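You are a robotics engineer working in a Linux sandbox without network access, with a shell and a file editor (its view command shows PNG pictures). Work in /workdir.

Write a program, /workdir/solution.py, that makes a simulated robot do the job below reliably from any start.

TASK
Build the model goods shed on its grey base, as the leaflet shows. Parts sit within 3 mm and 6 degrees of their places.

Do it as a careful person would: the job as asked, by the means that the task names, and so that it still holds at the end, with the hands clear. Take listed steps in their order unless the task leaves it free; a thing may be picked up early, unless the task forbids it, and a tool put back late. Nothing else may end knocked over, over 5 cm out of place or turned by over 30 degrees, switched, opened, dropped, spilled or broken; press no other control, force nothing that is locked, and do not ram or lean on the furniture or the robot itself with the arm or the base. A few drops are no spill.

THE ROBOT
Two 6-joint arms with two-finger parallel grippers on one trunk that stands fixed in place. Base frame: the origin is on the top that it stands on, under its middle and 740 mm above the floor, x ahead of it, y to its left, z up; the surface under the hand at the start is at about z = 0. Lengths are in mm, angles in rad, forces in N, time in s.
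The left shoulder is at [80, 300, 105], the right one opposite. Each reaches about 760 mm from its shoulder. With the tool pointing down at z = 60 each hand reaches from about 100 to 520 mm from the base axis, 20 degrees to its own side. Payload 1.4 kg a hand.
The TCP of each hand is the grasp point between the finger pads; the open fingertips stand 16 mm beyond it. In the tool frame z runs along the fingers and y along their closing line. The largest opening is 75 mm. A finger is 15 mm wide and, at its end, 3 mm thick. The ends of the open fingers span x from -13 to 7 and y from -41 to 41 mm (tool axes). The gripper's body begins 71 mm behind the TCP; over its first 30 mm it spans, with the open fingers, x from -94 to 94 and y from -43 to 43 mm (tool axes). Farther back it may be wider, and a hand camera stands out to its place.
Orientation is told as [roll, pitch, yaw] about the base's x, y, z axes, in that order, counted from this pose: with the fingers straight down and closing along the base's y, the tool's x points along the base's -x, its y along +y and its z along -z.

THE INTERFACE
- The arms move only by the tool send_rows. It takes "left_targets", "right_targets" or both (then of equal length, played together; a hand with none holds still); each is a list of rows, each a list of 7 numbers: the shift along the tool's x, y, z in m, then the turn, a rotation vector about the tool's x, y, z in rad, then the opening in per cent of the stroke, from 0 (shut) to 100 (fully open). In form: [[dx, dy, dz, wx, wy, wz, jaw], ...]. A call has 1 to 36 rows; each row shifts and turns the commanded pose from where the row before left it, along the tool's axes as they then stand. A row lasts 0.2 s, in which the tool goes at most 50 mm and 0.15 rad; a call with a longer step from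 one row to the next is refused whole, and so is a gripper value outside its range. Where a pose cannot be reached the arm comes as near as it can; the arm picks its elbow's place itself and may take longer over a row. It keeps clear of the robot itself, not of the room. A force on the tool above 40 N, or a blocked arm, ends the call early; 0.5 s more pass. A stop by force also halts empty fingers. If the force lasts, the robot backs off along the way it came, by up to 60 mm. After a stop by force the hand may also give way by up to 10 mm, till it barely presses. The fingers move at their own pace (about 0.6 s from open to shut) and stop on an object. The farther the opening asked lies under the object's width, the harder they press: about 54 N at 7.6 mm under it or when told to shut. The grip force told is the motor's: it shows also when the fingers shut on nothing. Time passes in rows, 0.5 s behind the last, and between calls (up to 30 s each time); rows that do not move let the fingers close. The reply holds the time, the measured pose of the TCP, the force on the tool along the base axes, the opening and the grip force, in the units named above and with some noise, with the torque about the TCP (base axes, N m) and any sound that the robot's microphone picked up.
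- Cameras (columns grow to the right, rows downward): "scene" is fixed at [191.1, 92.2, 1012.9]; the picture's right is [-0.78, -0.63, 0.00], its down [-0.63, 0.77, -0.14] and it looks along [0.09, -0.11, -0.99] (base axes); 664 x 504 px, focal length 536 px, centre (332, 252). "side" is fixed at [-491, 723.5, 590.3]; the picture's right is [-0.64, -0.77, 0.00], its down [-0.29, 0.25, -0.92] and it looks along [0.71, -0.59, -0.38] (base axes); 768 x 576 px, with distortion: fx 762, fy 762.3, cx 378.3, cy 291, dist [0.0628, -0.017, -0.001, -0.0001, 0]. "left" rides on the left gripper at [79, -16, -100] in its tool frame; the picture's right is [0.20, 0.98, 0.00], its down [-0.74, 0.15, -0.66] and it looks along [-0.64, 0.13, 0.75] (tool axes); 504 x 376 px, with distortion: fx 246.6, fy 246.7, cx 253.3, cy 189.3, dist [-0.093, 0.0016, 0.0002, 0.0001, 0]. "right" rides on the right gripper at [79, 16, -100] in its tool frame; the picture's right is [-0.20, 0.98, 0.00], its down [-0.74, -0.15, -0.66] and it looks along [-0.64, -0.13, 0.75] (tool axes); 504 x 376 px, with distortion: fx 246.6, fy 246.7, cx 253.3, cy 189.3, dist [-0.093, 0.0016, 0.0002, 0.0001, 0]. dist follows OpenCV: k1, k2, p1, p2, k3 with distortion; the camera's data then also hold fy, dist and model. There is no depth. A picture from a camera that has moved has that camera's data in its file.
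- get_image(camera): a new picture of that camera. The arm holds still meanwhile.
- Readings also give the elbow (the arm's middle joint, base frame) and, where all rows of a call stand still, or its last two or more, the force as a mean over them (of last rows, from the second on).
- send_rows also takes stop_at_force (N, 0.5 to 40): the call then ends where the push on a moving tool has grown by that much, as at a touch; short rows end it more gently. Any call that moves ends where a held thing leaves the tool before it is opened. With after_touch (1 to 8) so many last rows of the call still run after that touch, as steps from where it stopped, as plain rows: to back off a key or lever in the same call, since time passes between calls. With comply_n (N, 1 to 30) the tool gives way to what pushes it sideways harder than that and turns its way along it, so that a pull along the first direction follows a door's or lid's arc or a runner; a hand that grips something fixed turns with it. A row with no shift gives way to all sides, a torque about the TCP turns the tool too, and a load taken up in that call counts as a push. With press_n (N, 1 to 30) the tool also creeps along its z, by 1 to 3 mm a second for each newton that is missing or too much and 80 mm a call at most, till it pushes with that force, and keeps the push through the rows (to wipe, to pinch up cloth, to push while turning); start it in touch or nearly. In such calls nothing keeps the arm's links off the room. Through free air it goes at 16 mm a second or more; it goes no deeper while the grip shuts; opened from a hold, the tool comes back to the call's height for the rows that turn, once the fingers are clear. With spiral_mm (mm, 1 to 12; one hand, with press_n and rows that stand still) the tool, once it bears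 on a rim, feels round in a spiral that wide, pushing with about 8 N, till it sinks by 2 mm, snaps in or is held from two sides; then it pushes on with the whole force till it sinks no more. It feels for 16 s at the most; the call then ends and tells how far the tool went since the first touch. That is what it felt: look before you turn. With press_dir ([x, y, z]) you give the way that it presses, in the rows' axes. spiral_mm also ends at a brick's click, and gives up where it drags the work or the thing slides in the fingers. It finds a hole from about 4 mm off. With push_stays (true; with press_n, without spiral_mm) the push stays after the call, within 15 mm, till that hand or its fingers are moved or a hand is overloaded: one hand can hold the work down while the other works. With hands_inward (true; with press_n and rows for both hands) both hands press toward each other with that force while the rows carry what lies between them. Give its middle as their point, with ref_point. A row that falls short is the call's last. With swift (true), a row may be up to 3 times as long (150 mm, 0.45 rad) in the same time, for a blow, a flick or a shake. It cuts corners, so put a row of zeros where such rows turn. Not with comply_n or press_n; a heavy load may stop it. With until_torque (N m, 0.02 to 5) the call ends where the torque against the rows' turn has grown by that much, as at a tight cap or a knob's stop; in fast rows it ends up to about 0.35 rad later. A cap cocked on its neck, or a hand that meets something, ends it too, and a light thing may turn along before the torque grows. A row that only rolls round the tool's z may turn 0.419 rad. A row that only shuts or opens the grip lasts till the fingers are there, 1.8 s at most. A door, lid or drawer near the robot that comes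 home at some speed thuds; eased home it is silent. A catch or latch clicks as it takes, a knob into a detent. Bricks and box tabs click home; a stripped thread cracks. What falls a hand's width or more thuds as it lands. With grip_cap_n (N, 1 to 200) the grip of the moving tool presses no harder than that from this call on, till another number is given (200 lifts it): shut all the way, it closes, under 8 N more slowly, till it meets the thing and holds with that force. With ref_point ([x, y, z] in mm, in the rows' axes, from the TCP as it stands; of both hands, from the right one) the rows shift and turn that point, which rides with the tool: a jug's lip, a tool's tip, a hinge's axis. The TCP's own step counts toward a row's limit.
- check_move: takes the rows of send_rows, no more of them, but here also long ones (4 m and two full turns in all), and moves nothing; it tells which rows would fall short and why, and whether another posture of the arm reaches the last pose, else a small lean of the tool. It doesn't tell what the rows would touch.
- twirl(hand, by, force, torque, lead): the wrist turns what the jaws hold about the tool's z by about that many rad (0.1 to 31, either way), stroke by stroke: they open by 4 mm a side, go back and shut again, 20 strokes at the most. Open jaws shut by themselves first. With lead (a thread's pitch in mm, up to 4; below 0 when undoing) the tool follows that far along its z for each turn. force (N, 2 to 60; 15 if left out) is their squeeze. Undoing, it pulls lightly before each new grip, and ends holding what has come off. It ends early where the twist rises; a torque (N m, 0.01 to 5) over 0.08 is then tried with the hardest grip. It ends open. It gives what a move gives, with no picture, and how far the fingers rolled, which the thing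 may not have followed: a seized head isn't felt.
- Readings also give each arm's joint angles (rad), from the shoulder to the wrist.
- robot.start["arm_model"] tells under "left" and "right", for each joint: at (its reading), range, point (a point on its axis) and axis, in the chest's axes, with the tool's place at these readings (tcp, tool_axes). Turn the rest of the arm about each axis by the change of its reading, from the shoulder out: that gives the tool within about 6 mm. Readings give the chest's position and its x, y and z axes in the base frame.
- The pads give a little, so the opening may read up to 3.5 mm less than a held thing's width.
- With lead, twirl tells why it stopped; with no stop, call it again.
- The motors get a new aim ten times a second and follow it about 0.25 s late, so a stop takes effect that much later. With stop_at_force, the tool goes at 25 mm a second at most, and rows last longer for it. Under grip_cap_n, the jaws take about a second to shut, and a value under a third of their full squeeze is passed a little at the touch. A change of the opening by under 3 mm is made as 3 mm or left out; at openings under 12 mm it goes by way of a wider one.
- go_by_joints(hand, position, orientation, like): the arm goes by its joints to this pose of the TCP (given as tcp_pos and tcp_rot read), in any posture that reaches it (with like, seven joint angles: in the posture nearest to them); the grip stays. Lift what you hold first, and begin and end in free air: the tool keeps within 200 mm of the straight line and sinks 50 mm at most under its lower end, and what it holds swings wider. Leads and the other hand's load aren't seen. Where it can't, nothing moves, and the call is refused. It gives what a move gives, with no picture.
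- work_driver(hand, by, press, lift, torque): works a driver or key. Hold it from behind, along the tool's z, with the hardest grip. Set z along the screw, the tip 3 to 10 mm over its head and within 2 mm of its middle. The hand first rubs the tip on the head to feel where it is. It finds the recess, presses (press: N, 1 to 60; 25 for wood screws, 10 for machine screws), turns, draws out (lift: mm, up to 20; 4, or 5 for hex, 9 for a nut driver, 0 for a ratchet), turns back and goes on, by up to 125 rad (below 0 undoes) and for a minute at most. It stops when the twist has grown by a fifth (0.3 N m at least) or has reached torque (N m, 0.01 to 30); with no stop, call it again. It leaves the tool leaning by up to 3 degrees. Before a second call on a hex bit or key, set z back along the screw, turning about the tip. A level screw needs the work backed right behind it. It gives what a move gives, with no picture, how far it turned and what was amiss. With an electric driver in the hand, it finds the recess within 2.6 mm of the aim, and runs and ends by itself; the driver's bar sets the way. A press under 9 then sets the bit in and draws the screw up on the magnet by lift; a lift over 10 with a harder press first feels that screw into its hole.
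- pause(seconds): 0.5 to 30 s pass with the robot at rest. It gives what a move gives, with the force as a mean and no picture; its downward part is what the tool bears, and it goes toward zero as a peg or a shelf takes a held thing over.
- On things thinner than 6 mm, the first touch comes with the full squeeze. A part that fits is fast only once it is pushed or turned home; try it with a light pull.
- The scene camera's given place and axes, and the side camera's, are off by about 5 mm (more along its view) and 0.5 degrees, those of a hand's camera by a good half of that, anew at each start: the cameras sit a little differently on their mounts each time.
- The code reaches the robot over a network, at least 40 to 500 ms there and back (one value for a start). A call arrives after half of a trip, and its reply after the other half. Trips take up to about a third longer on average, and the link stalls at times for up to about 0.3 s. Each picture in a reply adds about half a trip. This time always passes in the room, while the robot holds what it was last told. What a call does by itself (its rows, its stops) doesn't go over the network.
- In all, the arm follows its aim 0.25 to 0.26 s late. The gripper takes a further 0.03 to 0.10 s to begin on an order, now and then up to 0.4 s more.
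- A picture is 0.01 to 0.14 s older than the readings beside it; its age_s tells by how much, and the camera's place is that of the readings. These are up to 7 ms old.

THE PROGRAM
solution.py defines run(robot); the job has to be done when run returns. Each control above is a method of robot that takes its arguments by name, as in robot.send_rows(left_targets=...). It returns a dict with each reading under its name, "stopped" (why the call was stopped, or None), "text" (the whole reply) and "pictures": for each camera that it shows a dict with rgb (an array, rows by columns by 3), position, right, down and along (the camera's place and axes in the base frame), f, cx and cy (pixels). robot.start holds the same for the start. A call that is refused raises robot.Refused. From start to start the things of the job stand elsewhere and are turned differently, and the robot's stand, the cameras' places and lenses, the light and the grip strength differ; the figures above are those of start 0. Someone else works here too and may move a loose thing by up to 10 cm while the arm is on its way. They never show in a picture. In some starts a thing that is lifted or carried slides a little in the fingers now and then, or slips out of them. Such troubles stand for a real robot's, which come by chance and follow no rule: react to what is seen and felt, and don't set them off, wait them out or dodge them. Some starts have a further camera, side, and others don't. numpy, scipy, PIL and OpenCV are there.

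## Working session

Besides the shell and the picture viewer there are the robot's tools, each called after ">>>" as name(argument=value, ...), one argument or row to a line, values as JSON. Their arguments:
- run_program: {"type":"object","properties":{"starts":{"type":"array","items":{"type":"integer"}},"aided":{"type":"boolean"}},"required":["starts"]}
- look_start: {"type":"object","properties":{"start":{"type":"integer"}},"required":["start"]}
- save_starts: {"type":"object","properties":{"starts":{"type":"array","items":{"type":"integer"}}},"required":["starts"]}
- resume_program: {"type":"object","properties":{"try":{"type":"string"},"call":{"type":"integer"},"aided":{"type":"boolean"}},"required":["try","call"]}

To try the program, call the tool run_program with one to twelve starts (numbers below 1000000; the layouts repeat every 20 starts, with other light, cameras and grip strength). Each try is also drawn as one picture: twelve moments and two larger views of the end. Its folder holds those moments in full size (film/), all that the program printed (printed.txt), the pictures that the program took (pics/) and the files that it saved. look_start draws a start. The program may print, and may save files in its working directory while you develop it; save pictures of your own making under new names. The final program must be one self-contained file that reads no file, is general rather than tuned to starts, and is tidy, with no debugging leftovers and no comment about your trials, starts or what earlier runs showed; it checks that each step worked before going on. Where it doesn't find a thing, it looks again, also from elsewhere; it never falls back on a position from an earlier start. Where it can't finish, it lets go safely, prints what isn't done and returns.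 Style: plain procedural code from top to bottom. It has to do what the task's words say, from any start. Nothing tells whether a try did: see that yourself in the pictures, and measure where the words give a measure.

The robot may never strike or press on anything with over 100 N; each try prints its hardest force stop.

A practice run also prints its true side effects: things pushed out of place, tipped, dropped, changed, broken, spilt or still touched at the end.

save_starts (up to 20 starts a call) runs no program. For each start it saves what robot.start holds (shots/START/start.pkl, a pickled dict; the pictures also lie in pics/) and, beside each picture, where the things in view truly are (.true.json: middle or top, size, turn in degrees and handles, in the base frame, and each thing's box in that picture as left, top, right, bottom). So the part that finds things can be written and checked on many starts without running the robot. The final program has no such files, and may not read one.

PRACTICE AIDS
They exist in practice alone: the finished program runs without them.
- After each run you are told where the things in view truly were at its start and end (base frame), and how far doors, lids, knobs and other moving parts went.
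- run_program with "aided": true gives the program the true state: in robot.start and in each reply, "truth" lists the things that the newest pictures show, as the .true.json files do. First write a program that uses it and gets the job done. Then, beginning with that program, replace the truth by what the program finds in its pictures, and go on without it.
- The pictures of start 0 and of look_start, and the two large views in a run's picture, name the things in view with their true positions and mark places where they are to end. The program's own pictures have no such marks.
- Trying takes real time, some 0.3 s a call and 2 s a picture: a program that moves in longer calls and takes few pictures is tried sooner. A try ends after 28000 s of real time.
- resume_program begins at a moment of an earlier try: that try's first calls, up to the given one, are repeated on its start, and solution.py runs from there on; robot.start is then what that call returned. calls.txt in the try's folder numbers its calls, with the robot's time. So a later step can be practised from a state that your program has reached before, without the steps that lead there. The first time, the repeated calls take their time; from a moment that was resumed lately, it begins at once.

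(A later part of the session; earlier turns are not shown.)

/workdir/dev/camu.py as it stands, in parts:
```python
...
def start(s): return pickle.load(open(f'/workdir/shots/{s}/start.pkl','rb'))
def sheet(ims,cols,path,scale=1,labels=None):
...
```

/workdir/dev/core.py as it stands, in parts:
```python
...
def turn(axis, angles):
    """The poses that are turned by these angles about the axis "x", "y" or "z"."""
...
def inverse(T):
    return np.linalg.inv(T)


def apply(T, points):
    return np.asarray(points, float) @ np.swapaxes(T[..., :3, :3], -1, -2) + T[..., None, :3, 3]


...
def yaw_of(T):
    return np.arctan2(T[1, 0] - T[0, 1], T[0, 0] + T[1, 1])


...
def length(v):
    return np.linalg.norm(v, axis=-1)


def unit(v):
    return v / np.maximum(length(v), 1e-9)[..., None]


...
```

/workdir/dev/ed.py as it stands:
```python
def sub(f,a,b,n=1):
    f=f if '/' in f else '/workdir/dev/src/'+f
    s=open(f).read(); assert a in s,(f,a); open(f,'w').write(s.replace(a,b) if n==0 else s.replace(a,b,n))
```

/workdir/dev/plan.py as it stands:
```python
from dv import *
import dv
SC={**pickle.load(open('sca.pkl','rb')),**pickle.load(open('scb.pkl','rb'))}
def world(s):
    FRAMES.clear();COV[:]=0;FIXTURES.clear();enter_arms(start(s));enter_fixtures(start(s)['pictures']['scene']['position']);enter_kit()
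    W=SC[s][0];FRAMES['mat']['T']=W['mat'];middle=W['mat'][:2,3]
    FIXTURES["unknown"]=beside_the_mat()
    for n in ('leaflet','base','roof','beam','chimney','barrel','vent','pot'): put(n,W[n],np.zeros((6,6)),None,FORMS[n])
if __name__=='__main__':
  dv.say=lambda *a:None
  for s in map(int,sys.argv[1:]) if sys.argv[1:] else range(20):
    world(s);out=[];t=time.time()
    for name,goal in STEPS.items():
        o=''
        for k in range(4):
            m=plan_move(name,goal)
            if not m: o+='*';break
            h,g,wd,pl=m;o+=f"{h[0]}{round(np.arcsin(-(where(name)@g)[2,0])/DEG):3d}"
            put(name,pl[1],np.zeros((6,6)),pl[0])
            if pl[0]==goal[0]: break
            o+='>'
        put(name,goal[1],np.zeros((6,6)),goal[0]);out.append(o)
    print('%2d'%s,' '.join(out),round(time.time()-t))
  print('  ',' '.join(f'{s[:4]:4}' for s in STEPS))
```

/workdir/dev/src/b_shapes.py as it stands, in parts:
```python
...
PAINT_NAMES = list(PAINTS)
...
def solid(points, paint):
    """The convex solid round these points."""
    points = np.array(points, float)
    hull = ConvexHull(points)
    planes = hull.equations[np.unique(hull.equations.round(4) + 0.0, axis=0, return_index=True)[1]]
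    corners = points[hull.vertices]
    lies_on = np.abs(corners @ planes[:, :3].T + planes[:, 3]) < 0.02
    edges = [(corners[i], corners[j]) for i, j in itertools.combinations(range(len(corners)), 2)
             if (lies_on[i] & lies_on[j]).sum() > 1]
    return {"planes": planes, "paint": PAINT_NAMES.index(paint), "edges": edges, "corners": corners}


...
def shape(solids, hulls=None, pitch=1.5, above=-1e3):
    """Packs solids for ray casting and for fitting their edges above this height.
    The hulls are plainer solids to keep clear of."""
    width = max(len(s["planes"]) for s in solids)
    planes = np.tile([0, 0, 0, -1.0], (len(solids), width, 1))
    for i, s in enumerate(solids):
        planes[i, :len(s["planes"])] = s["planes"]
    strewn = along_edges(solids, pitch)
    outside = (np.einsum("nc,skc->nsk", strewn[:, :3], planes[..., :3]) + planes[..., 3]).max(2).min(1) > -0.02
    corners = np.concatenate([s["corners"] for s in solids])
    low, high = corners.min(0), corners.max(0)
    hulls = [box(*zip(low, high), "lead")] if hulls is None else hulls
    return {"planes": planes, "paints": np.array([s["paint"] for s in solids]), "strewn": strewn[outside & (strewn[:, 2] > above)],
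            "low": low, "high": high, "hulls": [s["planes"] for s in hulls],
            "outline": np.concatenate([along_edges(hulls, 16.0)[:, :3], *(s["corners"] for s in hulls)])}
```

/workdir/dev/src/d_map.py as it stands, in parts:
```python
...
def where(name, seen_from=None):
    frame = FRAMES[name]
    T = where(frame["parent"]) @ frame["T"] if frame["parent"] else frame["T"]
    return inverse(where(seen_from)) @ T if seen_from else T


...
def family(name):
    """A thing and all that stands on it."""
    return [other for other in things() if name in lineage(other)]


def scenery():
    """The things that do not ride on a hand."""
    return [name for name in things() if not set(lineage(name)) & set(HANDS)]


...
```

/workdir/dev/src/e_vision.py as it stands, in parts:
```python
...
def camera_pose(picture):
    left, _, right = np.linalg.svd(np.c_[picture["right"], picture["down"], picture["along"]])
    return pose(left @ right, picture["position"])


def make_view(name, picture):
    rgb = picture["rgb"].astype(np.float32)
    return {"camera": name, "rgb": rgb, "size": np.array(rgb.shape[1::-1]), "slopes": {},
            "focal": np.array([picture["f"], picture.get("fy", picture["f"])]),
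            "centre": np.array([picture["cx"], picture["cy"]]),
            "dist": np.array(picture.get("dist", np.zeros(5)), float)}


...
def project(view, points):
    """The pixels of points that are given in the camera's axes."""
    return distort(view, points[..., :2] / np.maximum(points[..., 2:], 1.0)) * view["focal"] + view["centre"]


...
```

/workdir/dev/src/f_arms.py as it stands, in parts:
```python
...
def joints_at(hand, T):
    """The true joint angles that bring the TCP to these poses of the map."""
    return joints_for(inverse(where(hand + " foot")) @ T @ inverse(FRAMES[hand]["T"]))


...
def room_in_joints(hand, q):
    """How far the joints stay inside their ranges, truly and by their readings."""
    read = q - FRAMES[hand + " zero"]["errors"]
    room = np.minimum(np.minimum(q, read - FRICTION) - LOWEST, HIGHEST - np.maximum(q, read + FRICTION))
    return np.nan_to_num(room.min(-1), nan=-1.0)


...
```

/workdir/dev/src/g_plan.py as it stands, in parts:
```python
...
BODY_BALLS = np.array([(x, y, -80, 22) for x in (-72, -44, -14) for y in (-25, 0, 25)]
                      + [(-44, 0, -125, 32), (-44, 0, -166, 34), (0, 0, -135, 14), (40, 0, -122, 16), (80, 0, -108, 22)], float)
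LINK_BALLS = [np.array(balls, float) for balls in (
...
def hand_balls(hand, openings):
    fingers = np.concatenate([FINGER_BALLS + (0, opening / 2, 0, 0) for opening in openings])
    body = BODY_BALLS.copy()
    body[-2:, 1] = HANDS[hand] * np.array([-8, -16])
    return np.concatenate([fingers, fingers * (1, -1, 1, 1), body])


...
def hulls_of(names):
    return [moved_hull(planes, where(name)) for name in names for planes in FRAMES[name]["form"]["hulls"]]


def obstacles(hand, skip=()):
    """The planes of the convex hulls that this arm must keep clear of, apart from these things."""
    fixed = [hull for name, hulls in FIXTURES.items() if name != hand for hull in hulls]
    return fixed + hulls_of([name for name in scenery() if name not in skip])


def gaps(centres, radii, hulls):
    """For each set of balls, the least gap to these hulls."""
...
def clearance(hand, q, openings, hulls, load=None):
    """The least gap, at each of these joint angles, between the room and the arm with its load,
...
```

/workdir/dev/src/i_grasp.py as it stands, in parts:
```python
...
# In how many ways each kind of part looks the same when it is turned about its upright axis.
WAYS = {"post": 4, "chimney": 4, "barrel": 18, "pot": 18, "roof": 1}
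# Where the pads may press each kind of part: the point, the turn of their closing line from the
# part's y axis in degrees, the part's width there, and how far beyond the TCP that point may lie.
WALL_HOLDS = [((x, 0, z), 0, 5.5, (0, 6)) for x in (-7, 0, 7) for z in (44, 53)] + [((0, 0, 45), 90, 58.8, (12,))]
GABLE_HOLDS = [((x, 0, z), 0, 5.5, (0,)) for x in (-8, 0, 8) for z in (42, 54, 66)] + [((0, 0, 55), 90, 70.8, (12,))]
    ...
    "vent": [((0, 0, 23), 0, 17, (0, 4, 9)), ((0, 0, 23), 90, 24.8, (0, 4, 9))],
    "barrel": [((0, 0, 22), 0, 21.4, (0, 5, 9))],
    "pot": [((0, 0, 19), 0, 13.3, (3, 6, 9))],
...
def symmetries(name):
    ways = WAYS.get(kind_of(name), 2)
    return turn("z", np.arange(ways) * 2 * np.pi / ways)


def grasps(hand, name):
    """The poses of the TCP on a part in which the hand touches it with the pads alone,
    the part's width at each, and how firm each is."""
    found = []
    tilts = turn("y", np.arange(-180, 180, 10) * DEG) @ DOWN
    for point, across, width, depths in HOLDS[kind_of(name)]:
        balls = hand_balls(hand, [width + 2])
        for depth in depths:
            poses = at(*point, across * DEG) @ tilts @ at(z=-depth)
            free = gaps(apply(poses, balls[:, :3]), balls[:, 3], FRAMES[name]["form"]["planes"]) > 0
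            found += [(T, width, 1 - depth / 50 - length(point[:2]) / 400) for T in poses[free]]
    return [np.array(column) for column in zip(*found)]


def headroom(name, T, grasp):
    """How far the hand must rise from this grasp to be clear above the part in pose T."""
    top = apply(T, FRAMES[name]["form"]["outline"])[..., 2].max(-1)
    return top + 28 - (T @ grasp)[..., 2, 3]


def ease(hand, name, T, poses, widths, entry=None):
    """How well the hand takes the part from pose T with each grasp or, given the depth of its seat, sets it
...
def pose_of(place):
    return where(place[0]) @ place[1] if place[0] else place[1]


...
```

View /workdir/start0/pics/000_side.png

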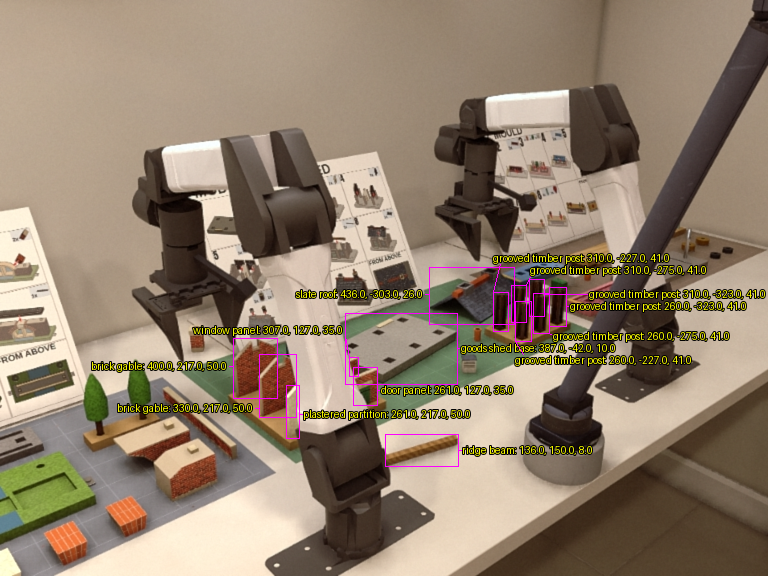

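```bash
cd /workdir/dev; cat > diag.py <<'EOF'
from plan import *
def named(hand,skip):
    d={n:h for n,h in FIXTURES.items() if n!=hand};d.update({n:hulls_of([n]) for n in scenery() if n not in skip});return d
def why(hand,T,heights,opening,skip):
    q=joints_at(hand,at(z=np.array(heights),yaw=np.zeros(len(heights)))@T);room=room_in_joints(hand,q)
    if room.min()<=0.01:
        k=room.argmin();return f'joint{np.nan_to_num(np.minimum(q[k]-LOWEST,HIGHEST-q[k]),nan=-9).argmin()+1}@{heights[k]:.0f} {room.min():.2f}'
    g={n:clearance(hand,q,opening,h).min() for n,h in named(hand,skip).items()};g['own']=clearance(hand,q,opening,[]).min()-0.01;n=min(g,key=g.get);return f'{n} {g[n]:.1f}'
def upto(s,name):
    world(s)
    for n,goal in STEPS.items():
        if n==name: break
        put(n,goal[1],np.zeros((6,6)),goal[0])
def table(s,name,top=6):
    upto(s,name);goal=STEPS[name];print('layout',s,name,'at',where(name)[:3,3].round(),round(yaw_of(where(name))/DEG),'base',where('base')[:2,3].round(),round(yaw_of(where('base'))/DEG),'goal',pose_of(goal)[:3,3].round())
    for hand in HANDS:
        poses,widths,firm=grasps(hand,name);a=ease(hand,name,where(name),poses,widths);b=ease(hand,name,pose_of(goal),poses,widths,goal[2]);S=symmetries(name)
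        print(' ',hand,len(poses),'take',(a.max(0)>0).sum(),round(a.max(),2),'give',(b.max(0)>0).sum(),round(b.max(),2))
        if a.max()<=-99 and b.max()<=-99: continue
        w=np.minimum(a.max(0),b.max(0))+0.01*np.maximum(np.maximum(a.max(0),b.max(0)),-20)
        for k in np.argsort(-w)[:top]:
            g=poses[k];o=(widths[k],min(widths[k]+JAW_ROOM,STROKE));ga=S[a[:,k].argmax()]@g;gb=S[b[:,k].argmax()]@g
            print('    ',g[:3,3].round(),'tilt',round(np.arctan2(-g[2,0],-g[2,2])/DEG),'w',widths[k],round(a[:,k].max(),2),round(b[:,k].max(),2),'|',why(hand,where(name)@ga,headroom(name,where(name),ga)*np.array((0,.2,.5,1)),o,family(name)),'|',why(hand,pose_of(goal)@gb,(goal[2]+10)*np.array((0,.2,.5,1)),o,family(name)))
if __name__=='__main__':
    for a in sys.argv[1:]:
        s,n=a.split(':');table(int(s),n.replace('_',' '),4)
EOF
OMP_NUM_THREADS=1 python diag.py 0:door 6:door 6:beam 10:roof 16:barrel 2:vent 7:vent
```

```text
layout 0 door at [261. 127.   4.] 90 base [387. -42.] 100 goal [434. -78.  18.]
  left 79 take 35 0.99 give 0 -7.76
     [-5.  0. 56.] tilt 60 w 5.5 0.4 -7.76 | wall rack 9.0 | partition -6.8
     [-12.   0.  56.] tilt 60 w 5.5 0.4 -8.04 | wall rack 9.0 | partition -7.0
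     [-0. -9. 53.] tilt 50 w 58.8 0.54 -8.6 | beam 27.9 | gable 1 -7.6
     [ 0.  6. 55.] tilt -30 w 58.8 0.28 -8.6 | trunk 23.9 | partition -7.6
  right 79 take 8 0.99 give 0 -5.4
     [-5.  0. 56.] tilt 60 w 5.5 0.4 -7.76 | mat 22.0 | gable 1 -6.8
     [-0. -4. 56.] tilt 20 w 58.8 0.93 -8.4 | trunk 23.2 | post 3 -7.4
     [-0. -6. 55.] tilt 30 w 58.8 0.52 -8.6 | trunk 3.1 | partition -7.6
     [ 2.  0. 56.] tilt 60 w 5.5 0.4 -11.04 | mat 22.0 | gable 1 -10.0
layout 6 door at [261. 127.   4.] 90 base [336. -46.] -89 goal [296.  -3.  18.]
  left 79 take 31 0.99 give 0 -7.76
     [-5.  0. 56.] tilt 60 w 5.5 0.4 -7.76 | wall rack 9.0 | gable 1 -6.8
     [-12.   0.  56.] tilt 60 w 5.5 0.4 -8.04 | wall rack 9.0 | gable 1 -7.0
     [-0. -2. 57.] tilt 10 w 58.8 0.99 -8.4 | post 1 27.2 | post 1 -7.4
     [ 2.  0. 56.] tilt 60 w 5.5 0.4 -11.04 | wall rack 9.0 | gable 1 -10.0
  right 79 take 3 0.36 give 2 0.67
     [-5.  0. 56.] tilt 60 w 5.5 0.3 -7.76 | gable 1 4.4 | partition -6.8
     [-12.   0.  56.] tilt 60 w 5.5 0.3 -8.04 | gable 1 4.5 | partition -7.0
     [ 2.  0. 56.] tilt 60 w 5.5 0.36 -11.04 | base 6.6 | partition -10.0
     [-1.  0. 59.] tilt 10 w 5.5 -23.56 0.59 | trunk -22.6 | trunk 2.8
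layout 6 beam at [583. 191.   0.] -175 base [336. -46.] -89 goal [336. -36.  98.]
  left 458 take 0 -5.53 give 58 0.99
     [-68.   0.  14.] tilt 40 w 10 -5.53 -4.86 | leaflet -4.5 | gable 1 -3.9
     [-69.   0.  15.] tilt 40 w 10 -5.65 -5.86 | leaflet -4.6 | gable 1 -4.9
     [-68.   0.  17.] tilt 30 w 10 -8.83 -5.74 | leaflet -7.8 | gable 1 -4.7
     [-66.   0.  15.] tilt 30 w 10 -10.16 -5.26 | leaflet -9.2 | gable 1 -4.3
  right 458 take 0 -99.0 give 84 0.99
     [40.  0. 16.] tilt 10 w 10 -99.0 0.99 | joint2@0 -1.00 | gable 1 8.8
     [32.  0. 16.] tilt 10 w 10 -99.0 0.99 | joint2@0 -1.00 | gable 1 11.1
     [32.  0. 18.] tilt 10 w 10 -99.0 0.99 | joint2@0 -1.00 | gable 1 13.1
     [-44.   0.  16.] tilt 10 w 10 -99.0 0.99 | joint2@0 -1.00 | gable 2 12.8
layout 10 roof at [ 339. -324.    0.] -13 base [264. -71.] -100 goal [266. -61.  75.]
  left 93 take 0 -99.0 give 24 0.44
     [-14.   0.  56.] tilt 20 w 12 -99.0 0.44 | joint2@0 -1.00 | beam 1.8
     [-4.  0. 56.] tilt 20 w 12 -99.0 0.44 | joint2@0 -1.00 | beam 1.8
     [ 6.  0. 56.] tilt 20 w 12 -99.0 0.44 | joint2@0 -1.00 | beam 1.8
     [-3.  0. 54.] tilt 20 w 12 -99.0 0.33 | joint2@0 -1.00 | beam 1.0
  right 93 take 41 0.99 give 33 0.56
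     [-10.   0.  55.] tilt 0 w 12 0.99 -99.0 | mat 38.8 | joint6@0 -0.50
     [-12.   0.  55.] tilt 10 w 12 0.99 -99.0 | mat 37.9 | joint6@0 -0.56
     [-12.   0.  57.] tilt 10 w 12 0.99 -99.0 | mat 39.9 | joint6@0 -0.56
     [-10.   0.  57.] tilt 0 w 12 0.99 -99.0 | mat 40.8 | joint6@0 -0.50
layout 16 barrel at [  99. -103.    0.] -13 base [321.  19.] 3 goal [407. -13.  14.]
  left 108 take 23 0.99 give 0 -3.79
     [ 0.  0. 22.] tilt -20 w 21.4 0.74 -3.79 | table 6.4 | roof -2.8
     [ 6.  0. 29.] tilt -40 w 21.4 0.22 -4.33 | base 1.3 | roof -3.3
     [ 3.  0. 26.] tilt -40 w 21.4 0.17 -5.62 | base 0.8 | roof -4.6
     [ 0.  0. 27.] tilt 0 w 21.4 0.99 -6.3 | trunk 9.4 | roof -5.3
  right 108 take 30 0.99 give 0 -1.0
     [ 0.  0. 27.] tilt 0 w 21.4 0.99 -1.0 | table 11.5 | roof 0.0
     [ 0.  0. 22.] tilt 0 w 21.4 0.89 -4.0 | table 6.5 | roof -3.0
     [ 6.  0. 29.] tilt -40 w 21.4 0.54 -4.58 | columns 11.3 | post 5 -3.6
     [ 7.  0. 28.] tilt -50 w 21.4 -1.68 -4.64 | table -0.7 | post 5 -3.6
layout 2 vent at [452. 228.   0.] -42 base [338. -79.] -169 goal [394. -68. 118.]
  left 34 take 8 0.99 give 2 0.26
     [-0. -3. 26.] tilt 50 w 24.8 -2.99 0.26 | wall rack -2.0 | roof 1.9
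     [ 0.  0. 23.] tilt 30 w 24.8 0.71 -3.24 | mat 5.9 | roof -2.2
     [-3.  0. 26.] tilt 50 w 17.0 -19.65 0.26 | unknown -18.7 | roof 1.9
     [-0. -1. 27.] tilt 10 w 24.8 0.99 -99.0 | mat 10.0 | joint2@0 -1.00
  right 34 take 0 -2.99 give 5 0.39
     [-0. -3. 26.] tilt 50 w 24.8 -2.99 0.26 | wall rack -2.0 | roof 1.9
     [ 0.  2. 26.] tilt -30 w 24.8 -99.0 0.39 | joint2@0 -1.00 | roof 2.6
     [-3.  0. 26.] tilt 50 w 17.0 -99.0 0.26 | joint2@0 -1.00 | roof 1.9
     [ 0.  8. 28.] tilt -60 w 24.8 -99.0 0.2 | joint2@0 -1.00 | roof 4.3
layout 7 vent at [556. 242.   0.] -71 base [259.   3.] -76 goal [245.  58. 118.]
  left 34 take 4 0.71 give 5 0.47
     [ 0.  0. 23.] tilt 0 w 17.0 0.44 -2.3 | leaflet 4.1 | roof -1.3
     [-0. -3. 26.] tilt 50 w 24.8 -2.91 0.26 | wall rack -1.9 | roof 1.9
     [ 0.  0. 23.] tilt 30 w 24.8 0.71 -3.24 | mat 5.9 | roof -2.2
     [ 0.  0. 23.] tilt 30 w 17.0 0.71 -3.24 | mat 5.9 | roof -2.2
  right 34 take 0 -99.0 give 2 0.26
     [-3.  0. 26.] tilt 50 w 17.0 -99.0 0.26 | joint2@0 -1.00 | roof 1.9
     [-0. -3. 26.] tilt 50 w 24.8 -99.0 0.26 | joint2@0 -1.00 | roof 1.9
     [ 0.  0. 23.] tilt 30 w 24.8 -99.0 -3.24 | joint2@0 -1.00 | roof -2.2
     [ 0.  0. 23.] tilt 30 w 17.0 -99.0 -3.24 | joint2@0 -1.00 | roof -2.2
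```

```bash
cd /workdir/dev; cat > t7.py <<'EOF'
from diag import *
def worst(hand,T,opening,hulls):
    b=hand_balls(hand,opening);c=apply(T,b[:,:3]);g=gaps(c[:,None],b[:,3:],hulls);k=g.argmin();return b[k].round(),round(float(g[k]),1)
upto(16,'barrel');goal=STEPS['barrel']
for tilt in (-30,-20,-10,-5,0,5,10):
  for d in (0,5,9):
    g=at(0,0,22)@turn('y',tilt*DEG)@DOWN@at(z=-d);o=[]
    for hand in HANDS:
        best=[]
        for yaw in range(-180,180,10):
            T=pose_of(goal)@turn('z',yaw*DEG)@g
            if room_in_joints(hand,joints_at(hand,T))>0.01:
                b,gp=worst(hand,T,(21.4,36.4),obstacles(hand,['barrel']));best.append((gp,yaw,b))
        o.append(max(best,key=first) if best else None)
    print(round(np.arctan2(-g[2,0],-g[2,2])/DEG),d,worst('left',g,(23.4,),FORMS['barrel']['planes'])[1],*o)
EOF
OMP_NUM_THREADS=1 python t7.py
```

```text
30 0 1.1 (-17.7, -130, array([-35., -27., -40.,   9.])) (-10.3, 130, array([-27.,  22., -16.,   4.]))
30 5 1.0 (-15.3, -130, array([-24., -27., -40.,   9.])) (-12.8, 110, array([-36.,  17., -27.,   6.]))
30 9 1.0 (-15.2, -130, array([-36., -24., -27.,   6.])) (-11.3, 130, array([-36.,  17., -27.,   6.]))
20 0 1.0 (-13.0, -50, array([ -1., -27., -40.,   9.])) (-10.7, -30, array([   0.,    0., -135.,   14.]))
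20 5 1.0 (-12.7, -50, array([ -1., -20., -40.,   9.])) (-12.7, -50, array([ -1., -20., -40.,   9.]))
20 9 1.0 (-13.7, -40, array([ -1., -20., -40.,   9.])) (-11.5, -30, array([-14.,  25., -80.,  22.]))
10 0 1.0 (-4.8, -10, array([ -1., -20., -40.,   9.])) (-9.1, 0, array([-14.,  25., -80.,  22.]))
10 5 1.0 (-5.6, -10, array([ -1., -20., -40.,   9.])) (-10.0, 0, array([-14.,  25., -80.,  22.]))
10 9 1.0 (-6.3, -10, array([-14.,  25., -80.,  22.])) (-9.7, -10, array([  80.,   16., -108.,   22.]))
5 0 1.0 (-2.0, 0, array([-14.,  25., -80.,  22.])) (-6.5, 10, array([-14.,  25., -80.,  22.]))
5 5 1.1 (-2.5, 0, array([-14.,  25., -80.,  22.])) (-5.4, 0, array([  80.,   16., -108.,   22.]))
5 9 1.0 (-2.1, -10, array([ -1., -20., -40.,   9.])) (-2.8, 0, array([-14.,  25., -80.,  22.]))
0 0 1.1 (2.5, 0, array([-3., 13., 14.,  2.])) (-0.4, 10, array([  80.,   16., -108.,   22.]))
0 5 1.1 (0.1, 10, array([ -5.,  31., -72.,  12.])) (0.0, 0, array([  80.,   16., -108.,   22.]))
0 9 1.1 (0.1, 10, array([ -5.,  31., -72.,  12.])) (1.1, 0, array([  40.,    8., -122.,   16.]))
-5 0 1.0 (-6.0, 30, array([ -4.,  30., -55.,  12.])) (-7.8, -50, array([ -1., -20., -40.,   9.]))
-5 5 1.1 (-5.7, 30, array([ -4.,  30., -55.,  12.])) (-7.5, -50, array([ -1., -20., -40.,   9.]))
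-5 9 1.1 (-5.4, 30, array([ -4.,  30., -55.,  12.])) (-5.4, -50, array([  80.,   16., -108.,   22.]))
-10 0 1.0 (-2.2, 30, array([ -1.,  27., -40.,   9.])) (-8.7, -60, array([ -1., -20., -40.,   9.]))
-10 5 1.0 (-7.0, 40, array([ -4.,  30., -55.,  12.])) (-8.3, -60, array([ -1., -20., -40.,   9.]))
-10 9 1.2 (-6.5, 40, array([ -4.,  30., -55.,  12.])) (-4.9, -60, array([ -1., -20., -40.,   9.]))
```

```bash
cd /workdir/dev; cat > t8.py <<'EOF'
from plan import *
ims=[]
for s in range(20):
    st=start(s)
    if 'side' not in st['pictures']: continue
    world(s);v=make_view('side',st['pictures']['side']);C=camera_pose(st['pictures']['side'])
    for h in HANDS:
        T=inverse(C)@where(h);d=length(T[:3,3]);sc=d/230
        c=project(v,apply(T,[(0,0,-90)]))[0];M=np.array([[sc,0,190-sc*c[0]],[0,sc,170-sc*c[1]]])
        if not (60<c[0]<700 and 60<c[1]<500): continue
        im=cv2.warpAffine((255*(v['rgb']/255)**0.55).astype(np.uint8),M,(380,340),flags=cv2.INTER_CUBIC)
        b=hand_balls(h,[75])[-len(BODY_BALLS):]
        for p,r in zip(apply(T,b[:,:3]),b[:,3]):
            q=project(v,p)*sc+M[:,2];cv2.circle(im,tuple(q.astype(int)),int(r*v['focal'][0]/p[2]*sc),(0,255,255),1)
        ims.append((abs(unit(T[:3,3])@T[:3,1]),s,h,im))
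ims.sort(key=first);print([(round(a,2),s,h) for a,s,h,_ in ims])
sel=[ims[k] for k in (0,1,len(ims)//2,-3,-2,-1)]
sheet([x[3] for x in sel],3,'/workdir/v/a.png',1,[f'{x[1]}{x[2]}' for x in sel])
EOF
OMP_NUM_THREADS=1 python t8.py
```

```text
[(np.float64(0.39), 0, 'left'), (np.float64(0.44), 16, 'left'), (np.float64(0.49), 14, 'right'), (np.float64(0.68), 9, 'left'), (np.float64(0.71), 0, 'right'), (np.float64(0.73), 16, 'right'), (np.float64(0.73), 18, 'right'), (np.float64(0.74), 12, 'right'), (np.float64(0.75), 14, 'left'), (np.float64(0.78), 6, 'left'), (np.float64(0.8), 4, 'left'), (np.float64(0.81), 13, 'right'), (np.float64(0.81), 8, 'right'), (np.float64(0.82), 17, 'right'), (np.float64(0.82), 1, 'right'), (np.float64(0.82), 11, 'right'), (np.float64(0.85), 3, 'right'), (np.float64(0.85), 15, 'right'), (np.float64(0.87), 5, 'right'), (np.float64(0.87), 9, 'right'), (np.float64(0.89), 12, 'left'), (np.float64(0.89), 7, 'left'), (np.float64(0.89), 6, 'right'), (np.float64(0.9), 2, 'right'), (np.float64(0.92), 18, 'left'), (np.float64(0.92), 10, 'right'), (np.float64(0.93), 19, 'right'), (np.float64(0.94), 8, 'left'), (np.float64(0.95), 13, 'left'), (np.float64(0.95), 1, 'left'), (np.float64(0.95), 11, 'left'), (np.float64(0.95), 17, 'left'), (np.float64(0.95), 4, 'right'), (np.float64(0.96), 3, 'left'), (np.float64(0.96), 15, 'left'), (np.float64(0.96), 5, 'left'), (np.float64(0.97), 2, 'left'), (np.float64(0.98), 7, 'right'), (np.float64(0.98), 10, 'left'), (np.float64(0.98), 19, 'left')]
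```

View /workdir/v/a.png

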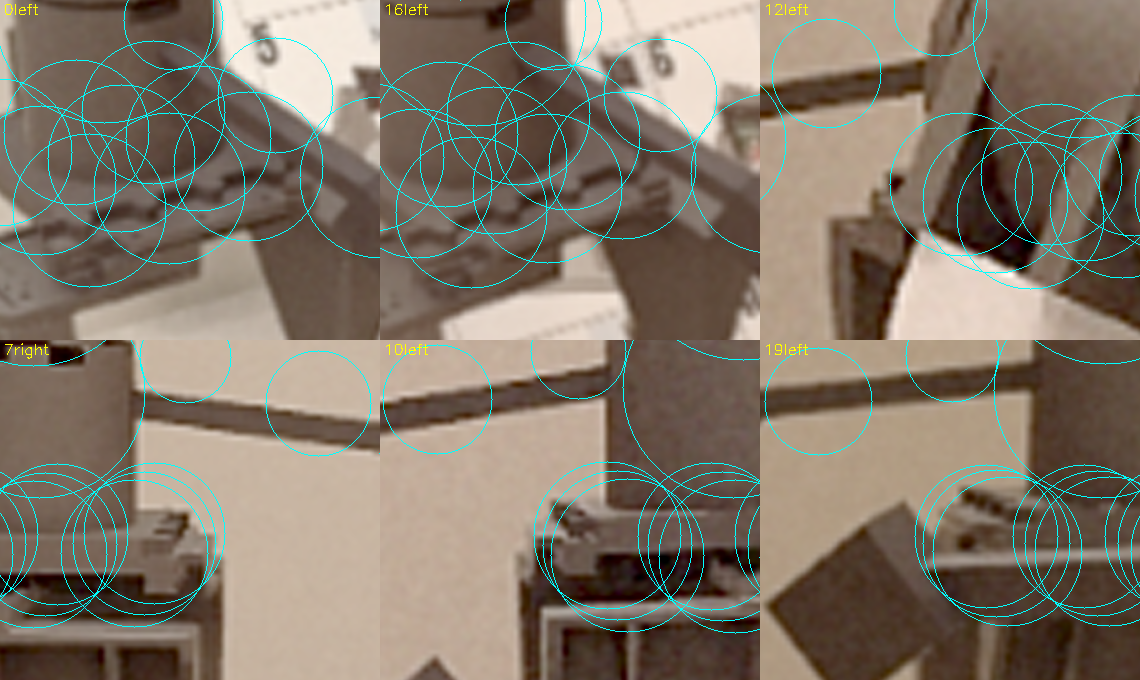

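```bash
cd /workdir/dev; sed -i 's/sc=d\/230/sc=d\/330/; s/apply(T,\[(0,0,-90)\])/apply(T,[(45,0,-105)])/; s/sel=\[ims\[k\] for k in (0,1,len(ims)\/\/2,-3,-2,-1)\]/sel=[ims[k] for k in (4,10,14,-3,-2,-8)]/' t8.py; OMP_NUM_THREADS=1 python t8.py >/dev/null
```

```text
(no output)
```

View /workdir/v/a.png

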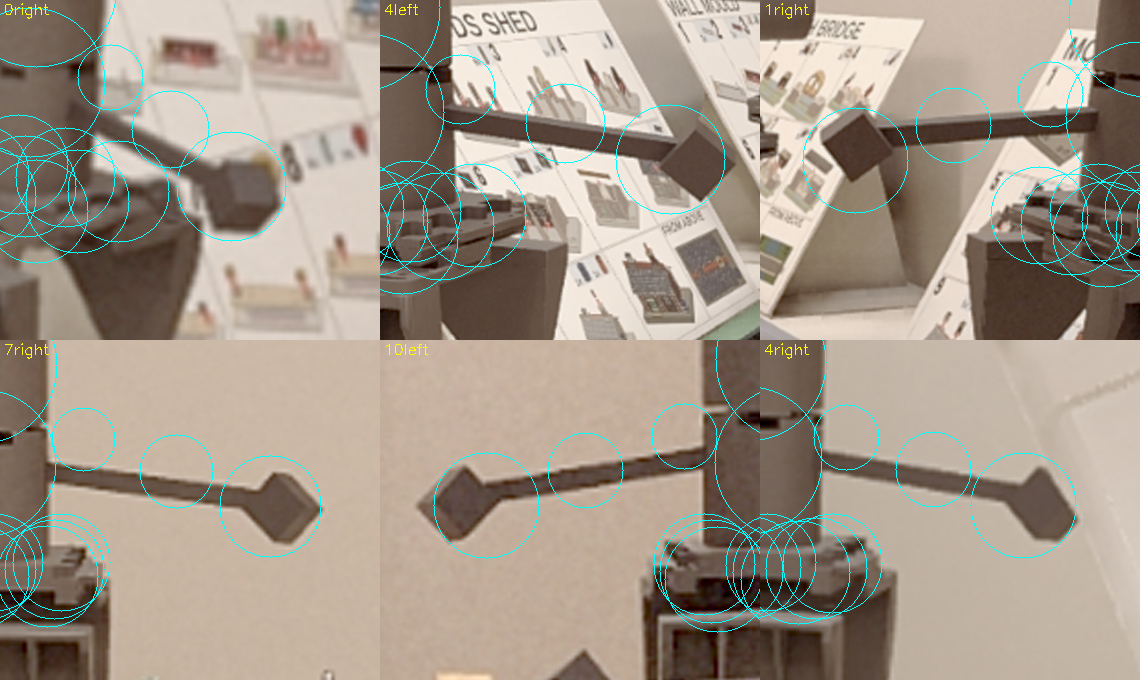

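```bash
cd /workdir/dev; python - <<'EOF'
from ed import sub
sub('g_plan.py','''                      + [(-44, 0, -125, 32), (-44, 0, -166, 34), (0, 0, -135, 14), (40, 0, -122, 16), (80, 0, -108, 22)], float)''',
'''                      + [(x, -6 - x / 8, -122 + x / 8, 8) for x in range(0, 70, 13)]
                      + [(-44, 0, -125, 32), (-44, 0, -166, 34), (85, -17, -109, 19)])''')
sub('g_plan.py','''    body = BODY_BALLS.copy()
    body[-2:, 1] = HANDS[hand] * np.array([-8, -16])
    return np.concatenate([fingers, fingers * (1, -1, 1, 1), body])''','''    return np.concatenate([fingers, fingers * (1, -1, 1, 1), BODY_BALLS * (1, HANDS[hand], 1, 1)])''')
sub('i_grasp.py','''WALL_HOLDS = [((x, 0, z), 0, 5.5, (0, 6)) for x in (-7, 0, 7) for z in (44, 53)] + [((0, 0, 45), 90, 58.8, (12,))]''',
'''WALL_HOLDS = [((x, 0, z), 0, 5.5, (0, 4, 8)) for x in (-8, 0, 8) for z in (44, 54)] + [((0, 0, 45), 90, 58.8, (12,))]''')
sub('i_grasp.py','''    "barrel": [((0, 0, 22), 0, 21.4, (0, 5, 9))],''','''    "barrel": [((x, 0, 22), 0, 21.4, (0, 5, 9)) for x in (-2.5, 0, 2.5)],''')
sub('i_grasp.py','"barrel": 18, "pot": 18','"barrel": 36, "pot": 18')
EOF
OMP_NUM_THREADS=1 python diag.py 0:door 6:door 16:barrel 2:vent
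```

```text
layout 0 door at [261. 127.   4.] 90 base [387. -42.] 100 goal [434. -78.  18.]
  left 127 take 64 0.99 give 1 0.14
     [ 3.  0. 60.] tilt 40 w 5.5 0.69 0.14 | wall rack 34.6 | partition 0.3
     [-5.  0. 60.] tilt 40 w 5.5 0.69 -1.56 | wall rack 34.6 | partition -0.6
     [ 2.  0. 59.] tilt 50 w 5.5 0.54 -6.27 | unknown 27.7 | partition -5.3
     [-6.  0. 59.] tilt 50 w 5.5 0.54 -6.27 | unknown 19.7 | partition -5.3
  right 127 take 23 0.99 give 3 0.73
     [ 4.  0. 61.] tilt 30 w 5.5 0.83 0.73 | trunk 23.9 | partition 7.3
     [-4.  0. 61.] tilt 30 w 5.5 0.83 0.46 | trunk 26.7 | gable 1 3.2
     [ 3.  0. 60.] tilt 40 w 5.5 0.69 0.14 | wall rack 34.6 | gable 1 0.3
     [-5.  0. 60.] tilt 40 w 5.5 0.69 -1.56 | wall rack 34.6 | gable 1 -0.6
layout 6 door at [261. 127.   4.] 90 base [336. -46.] -89 goal [296.  -3.  18.]
  left 127 take 60 0.99 give 3 0.47
     [-11.   0.  62.] tilt 20 w 5.5 0.93 0.47 | wall rack 35.3 | trunk 2.0
     [ 4.  0. 61.] tilt 30 w 5.5 0.83 0.17 | wall rack 34.8 | trunk 0.4
     [ 3.  0. 60.] tilt 40 w 5.5 0.69 0.14 | wall rack 34.6 | gable 1 0.3
     [-4.  0. 61.] tilt 30 w 5.5 0.83 -1.22 | wall rack 34.8 | trunk -0.2
  right 127 take 9 0.4 give 8 0.86
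     [ 2.  0. 59.] tilt 50 w 5.5 0.4 -6.27 | trunk 4.4 | partition -5.3
     [-6.  0. 59.] tilt 50 w 5.5 0.37 -6.27 | trunk 3.9 | partition -5.3
     [-13.   0.  60.] tilt 40 w 5.5 -4.47 -6.96 | trunk -3.5 | partition -6.0
     [-7.  0. 58.] tilt 60 w 5.5 0.35 -7.19 | gable 1 6.1 | partition -6.2
layout 16 barrel at [  99. -103.    0.] -13 base [321.  19.] 3 goal [407. -13.  14.]
  left 324 take 70 0.99 give 0 -1.32
     [ 7.  0. 30.] tilt -30 w 21.4 0.66 -1.32 | table 14.7 | roof -0.3
     [ 5.  0. 26.] tilt -30 w 21.4 0.68 -1.78 | table 11.3 | roof -0.8
     [ 4.  0. 30.] tilt -30 w 21.4 0.69 -2.93 | roof 8.3 | roof -1.9
     [ 8.  0. 29.] tilt -40 w 21.4 0.2 -3.08 | roof 1.1 | roof -2.1
  right 324 take 90 0.99 give 7 0.37
     [-2.  0. 27.] tilt 0 w 21.4 0.99 0.37 | table 11.5 | roof 2.5
     [ 0.  0. 27.] tilt 0 w 21.4 0.99 0.32 | table 11.5 | chimney 3.0
     [-2.  0. 22.] tilt 0 w 21.4 0.89 0.29 | table 6.5 | roof 1.0
     [-2.  0. 31.] tilt 0 w 21.4 0.99 0.27 | trunk 13.0 | roof 2.5
layout 2 vent at [452. 228.   0.] -42 base [338. -79.] -169 goal [394. -68. 118.]
  left 34 take 8 0.99 give 2 0.26
     [-0. -3. 26.] tilt 50 w 24.8 -3.18 0.26 | wall rack -2.2 | roof 1.9
     [ 0.  0. 23.] tilt 30 w 24.8 0.71 -3.24 | mat 5.9 | roof -2.2
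     [-3.  0. 26.] tilt 50 w 17.0 -18.55 0.26 | unknown -17.5 | roof 1.9
     [-0. -1. 27.] tilt 10 w 24.8 0.99 -99.0 | mat 10.0 | joint2@0 -1.00
  right 34 take 0 -3.18 give 5 0.39
     [-0. -3. 26.] tilt 50 w 24.8 -3.18 0.26 | wall rack -2.2 | roof 1.9
     [ 0.  2. 26.] tilt -30 w 24.8 -99.0 0.39 | joint2@0 -1.00 | roof 2.6
     [-3.  0. 26.] tilt 50 w 17.0 -99.0 0.26 | joint2@0 -1.00 | roof 1.9
     [ 0.  8. 28.] tilt -60 w 24.8 -99.0 0.2 | joint2@0 -1.00 | roof 4.3
```

```bash
cd /workdir/dev; python - <<'EOF'
from ed import sub
sub('b_shapes.py','''    return {"planes": planes, "paint": PAINT_NAMES.index(paint), "edges": edges, "corners": corners}''',
'''    bounds = np.c_[np.r_[np.eye(3), -np.eye(3)], np.r_[-corners.max(0), corners.min(0)]]
    return {"planes": planes, "paint": PAINT_NAMES.index(paint), "edges": edges, "corners": corners,
            "fence": np.unique(np.r_[planes, bounds].round(4) + 0.0, axis=0)}''')
sub('b_shapes.py','''"hulls": [s["planes"] for s in hulls],''','''"hulls": [s["fence"] for s in hulls], "pieces": [s["fence"] for s in solids],''')
sub('i_grasp.py','''FRAMES[name]["form"]["planes"]) > 0''','''FRAMES[name]["form"]["pieces"]) > 0''')
EOF
OMP_NUM_THREADS=1 python diag.py 2:vent 7:vent 6:beam; python - <<'EOF'
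import cv2
a=cv2.imread('/workdir/shots/6/pics/000_scene.png');b=cv2.imread('/workdir/shots/6/pics/000_side.png')
import numpy as np
b=cv2.resize(b,(672,504));cv2.imwrite('/workdir/v/a.png',np.hstack([a,b]))
EOF
```

```text
layout 2 vent at [452. 228.   0.] -42 base [338. -79.] -169 goal [394. -68. 118.]
  left 216 take 41 0.99 give 13 0.69
     [-0. -4. 31.] tilt 30 w 24.8 0.83 0.69 | mat 13.7 | roof 5.6
     [-0. -6. 30.] tilt 40 w 24.8 0.69 0.56 | barrel 10.8 | roof 5.2
     [-6.  0. 30.] tilt 40 w 17.0 0.53 0.55 | unknown 4.8 | roof 5.2
     [-0. -2. 26.] tilt 30 w 24.8 0.83 0.32 | mat 9.3 | roof 1.2
  right 216 take 1 0.19 give 32 0.81
     [-0. -7. 29.] tilt 50 w 24.8 0.19 0.43 | wall rack 1.0 | roof 5.1
     [-0. -3. 26.] tilt 50 w 24.8 -3.18 0.26 | wall rack -2.2 | roof 1.9
     [ 0.  0. 23.] tilt 50 w 24.8 -5.75 -1.69 | wall rack -4.7 | roof -0.7
     [ 0.  0. 23.] tilt 60 w 24.8 -23.89 0.12 | wall rack -22.9 | roof 0.7
layout 7 vent at [556. 242.   0.] -71 base [259.   3.] -76 goal [245.  58. 118.]
  left 216 take 30 0.93 give 34 0.92
     [-3.  0. 31.] tilt 20 w 17.0 0.93 0.81 | mat 14.2 | roof 6.1
     [-0. -3. 31.] tilt 20 w 24.8 0.93 0.81 | mat 14.2 | roof 6.1
     [-0. -4. 31.] tilt 30 w 24.8 0.83 0.69 | mat 13.7 | roof 5.6
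     [-4.  0. 31.] tilt 30 w 17.0 0.83 0.69 | mat 13.7 | roof 5.6
  right 216 take 0 -99.0 give 19 0.81
     [-3.  0. 31.] tilt 20 w 17.0 -99.0 0.81 | joint2@0 -1.00 | roof 6.1
     [-0. -3. 31.] tilt 20 w 24.8 -99.0 0.81 | joint2@0 -1.00 | roof 6.1
     [-0. -4. 31.] tilt 30 w 24.8 -99.0 0.69 | joint2@0 -1.00 | roof 5.6
     [-4.  0. 31.] tilt 30 w 17.0 -99.0 0.69 | joint2@0 -1.00 | roof 5.6
layout 6 beam at [583. 191.   0.] -175 base [336. -46.] -89 goal [336. -36.  98.]
  left 458 take 0 -5.53 give 58 0.99
     [-68.   0.  14.] tilt 40 w 10 -5.53 -4.86 | leaflet -4.5 | gable 1 -3.9
     [-69.   0.  15.] tilt 40 w 10 -5.65 -5.86 | leaflet -4.6 | gable 1 -4.9
     [-68.   0.  17.] tilt 30 w 10 -8.83 -5.74 | leaflet -7.8 | gable 1 -4.7
     [-66.   0.  15.] tilt 30 w 10 -10.16 -5.26 | leaflet -9.2 | gable 1 -4.3
  right 458 take 0 -99.0 give 84 0.99
     [40.  0. 16.] tilt 10 w 10 -99.0 0.99 | joint2@0 -1.00 | gable 1 8.8
     [32.  0. 16.] tilt 10 w 10 -99.0 0.99 | joint2@0 -1.00 | gable 1 11.1
     [32.  0. 18.] tilt 10 w 10 -99.0 0.99 | joint2@0 -1.00 | gable 1 13.1
     [-44.   0.  16.] tilt 10 w 10 -99.0 0.99 | joint2@0 -1.00 | gable 2 12.8
```

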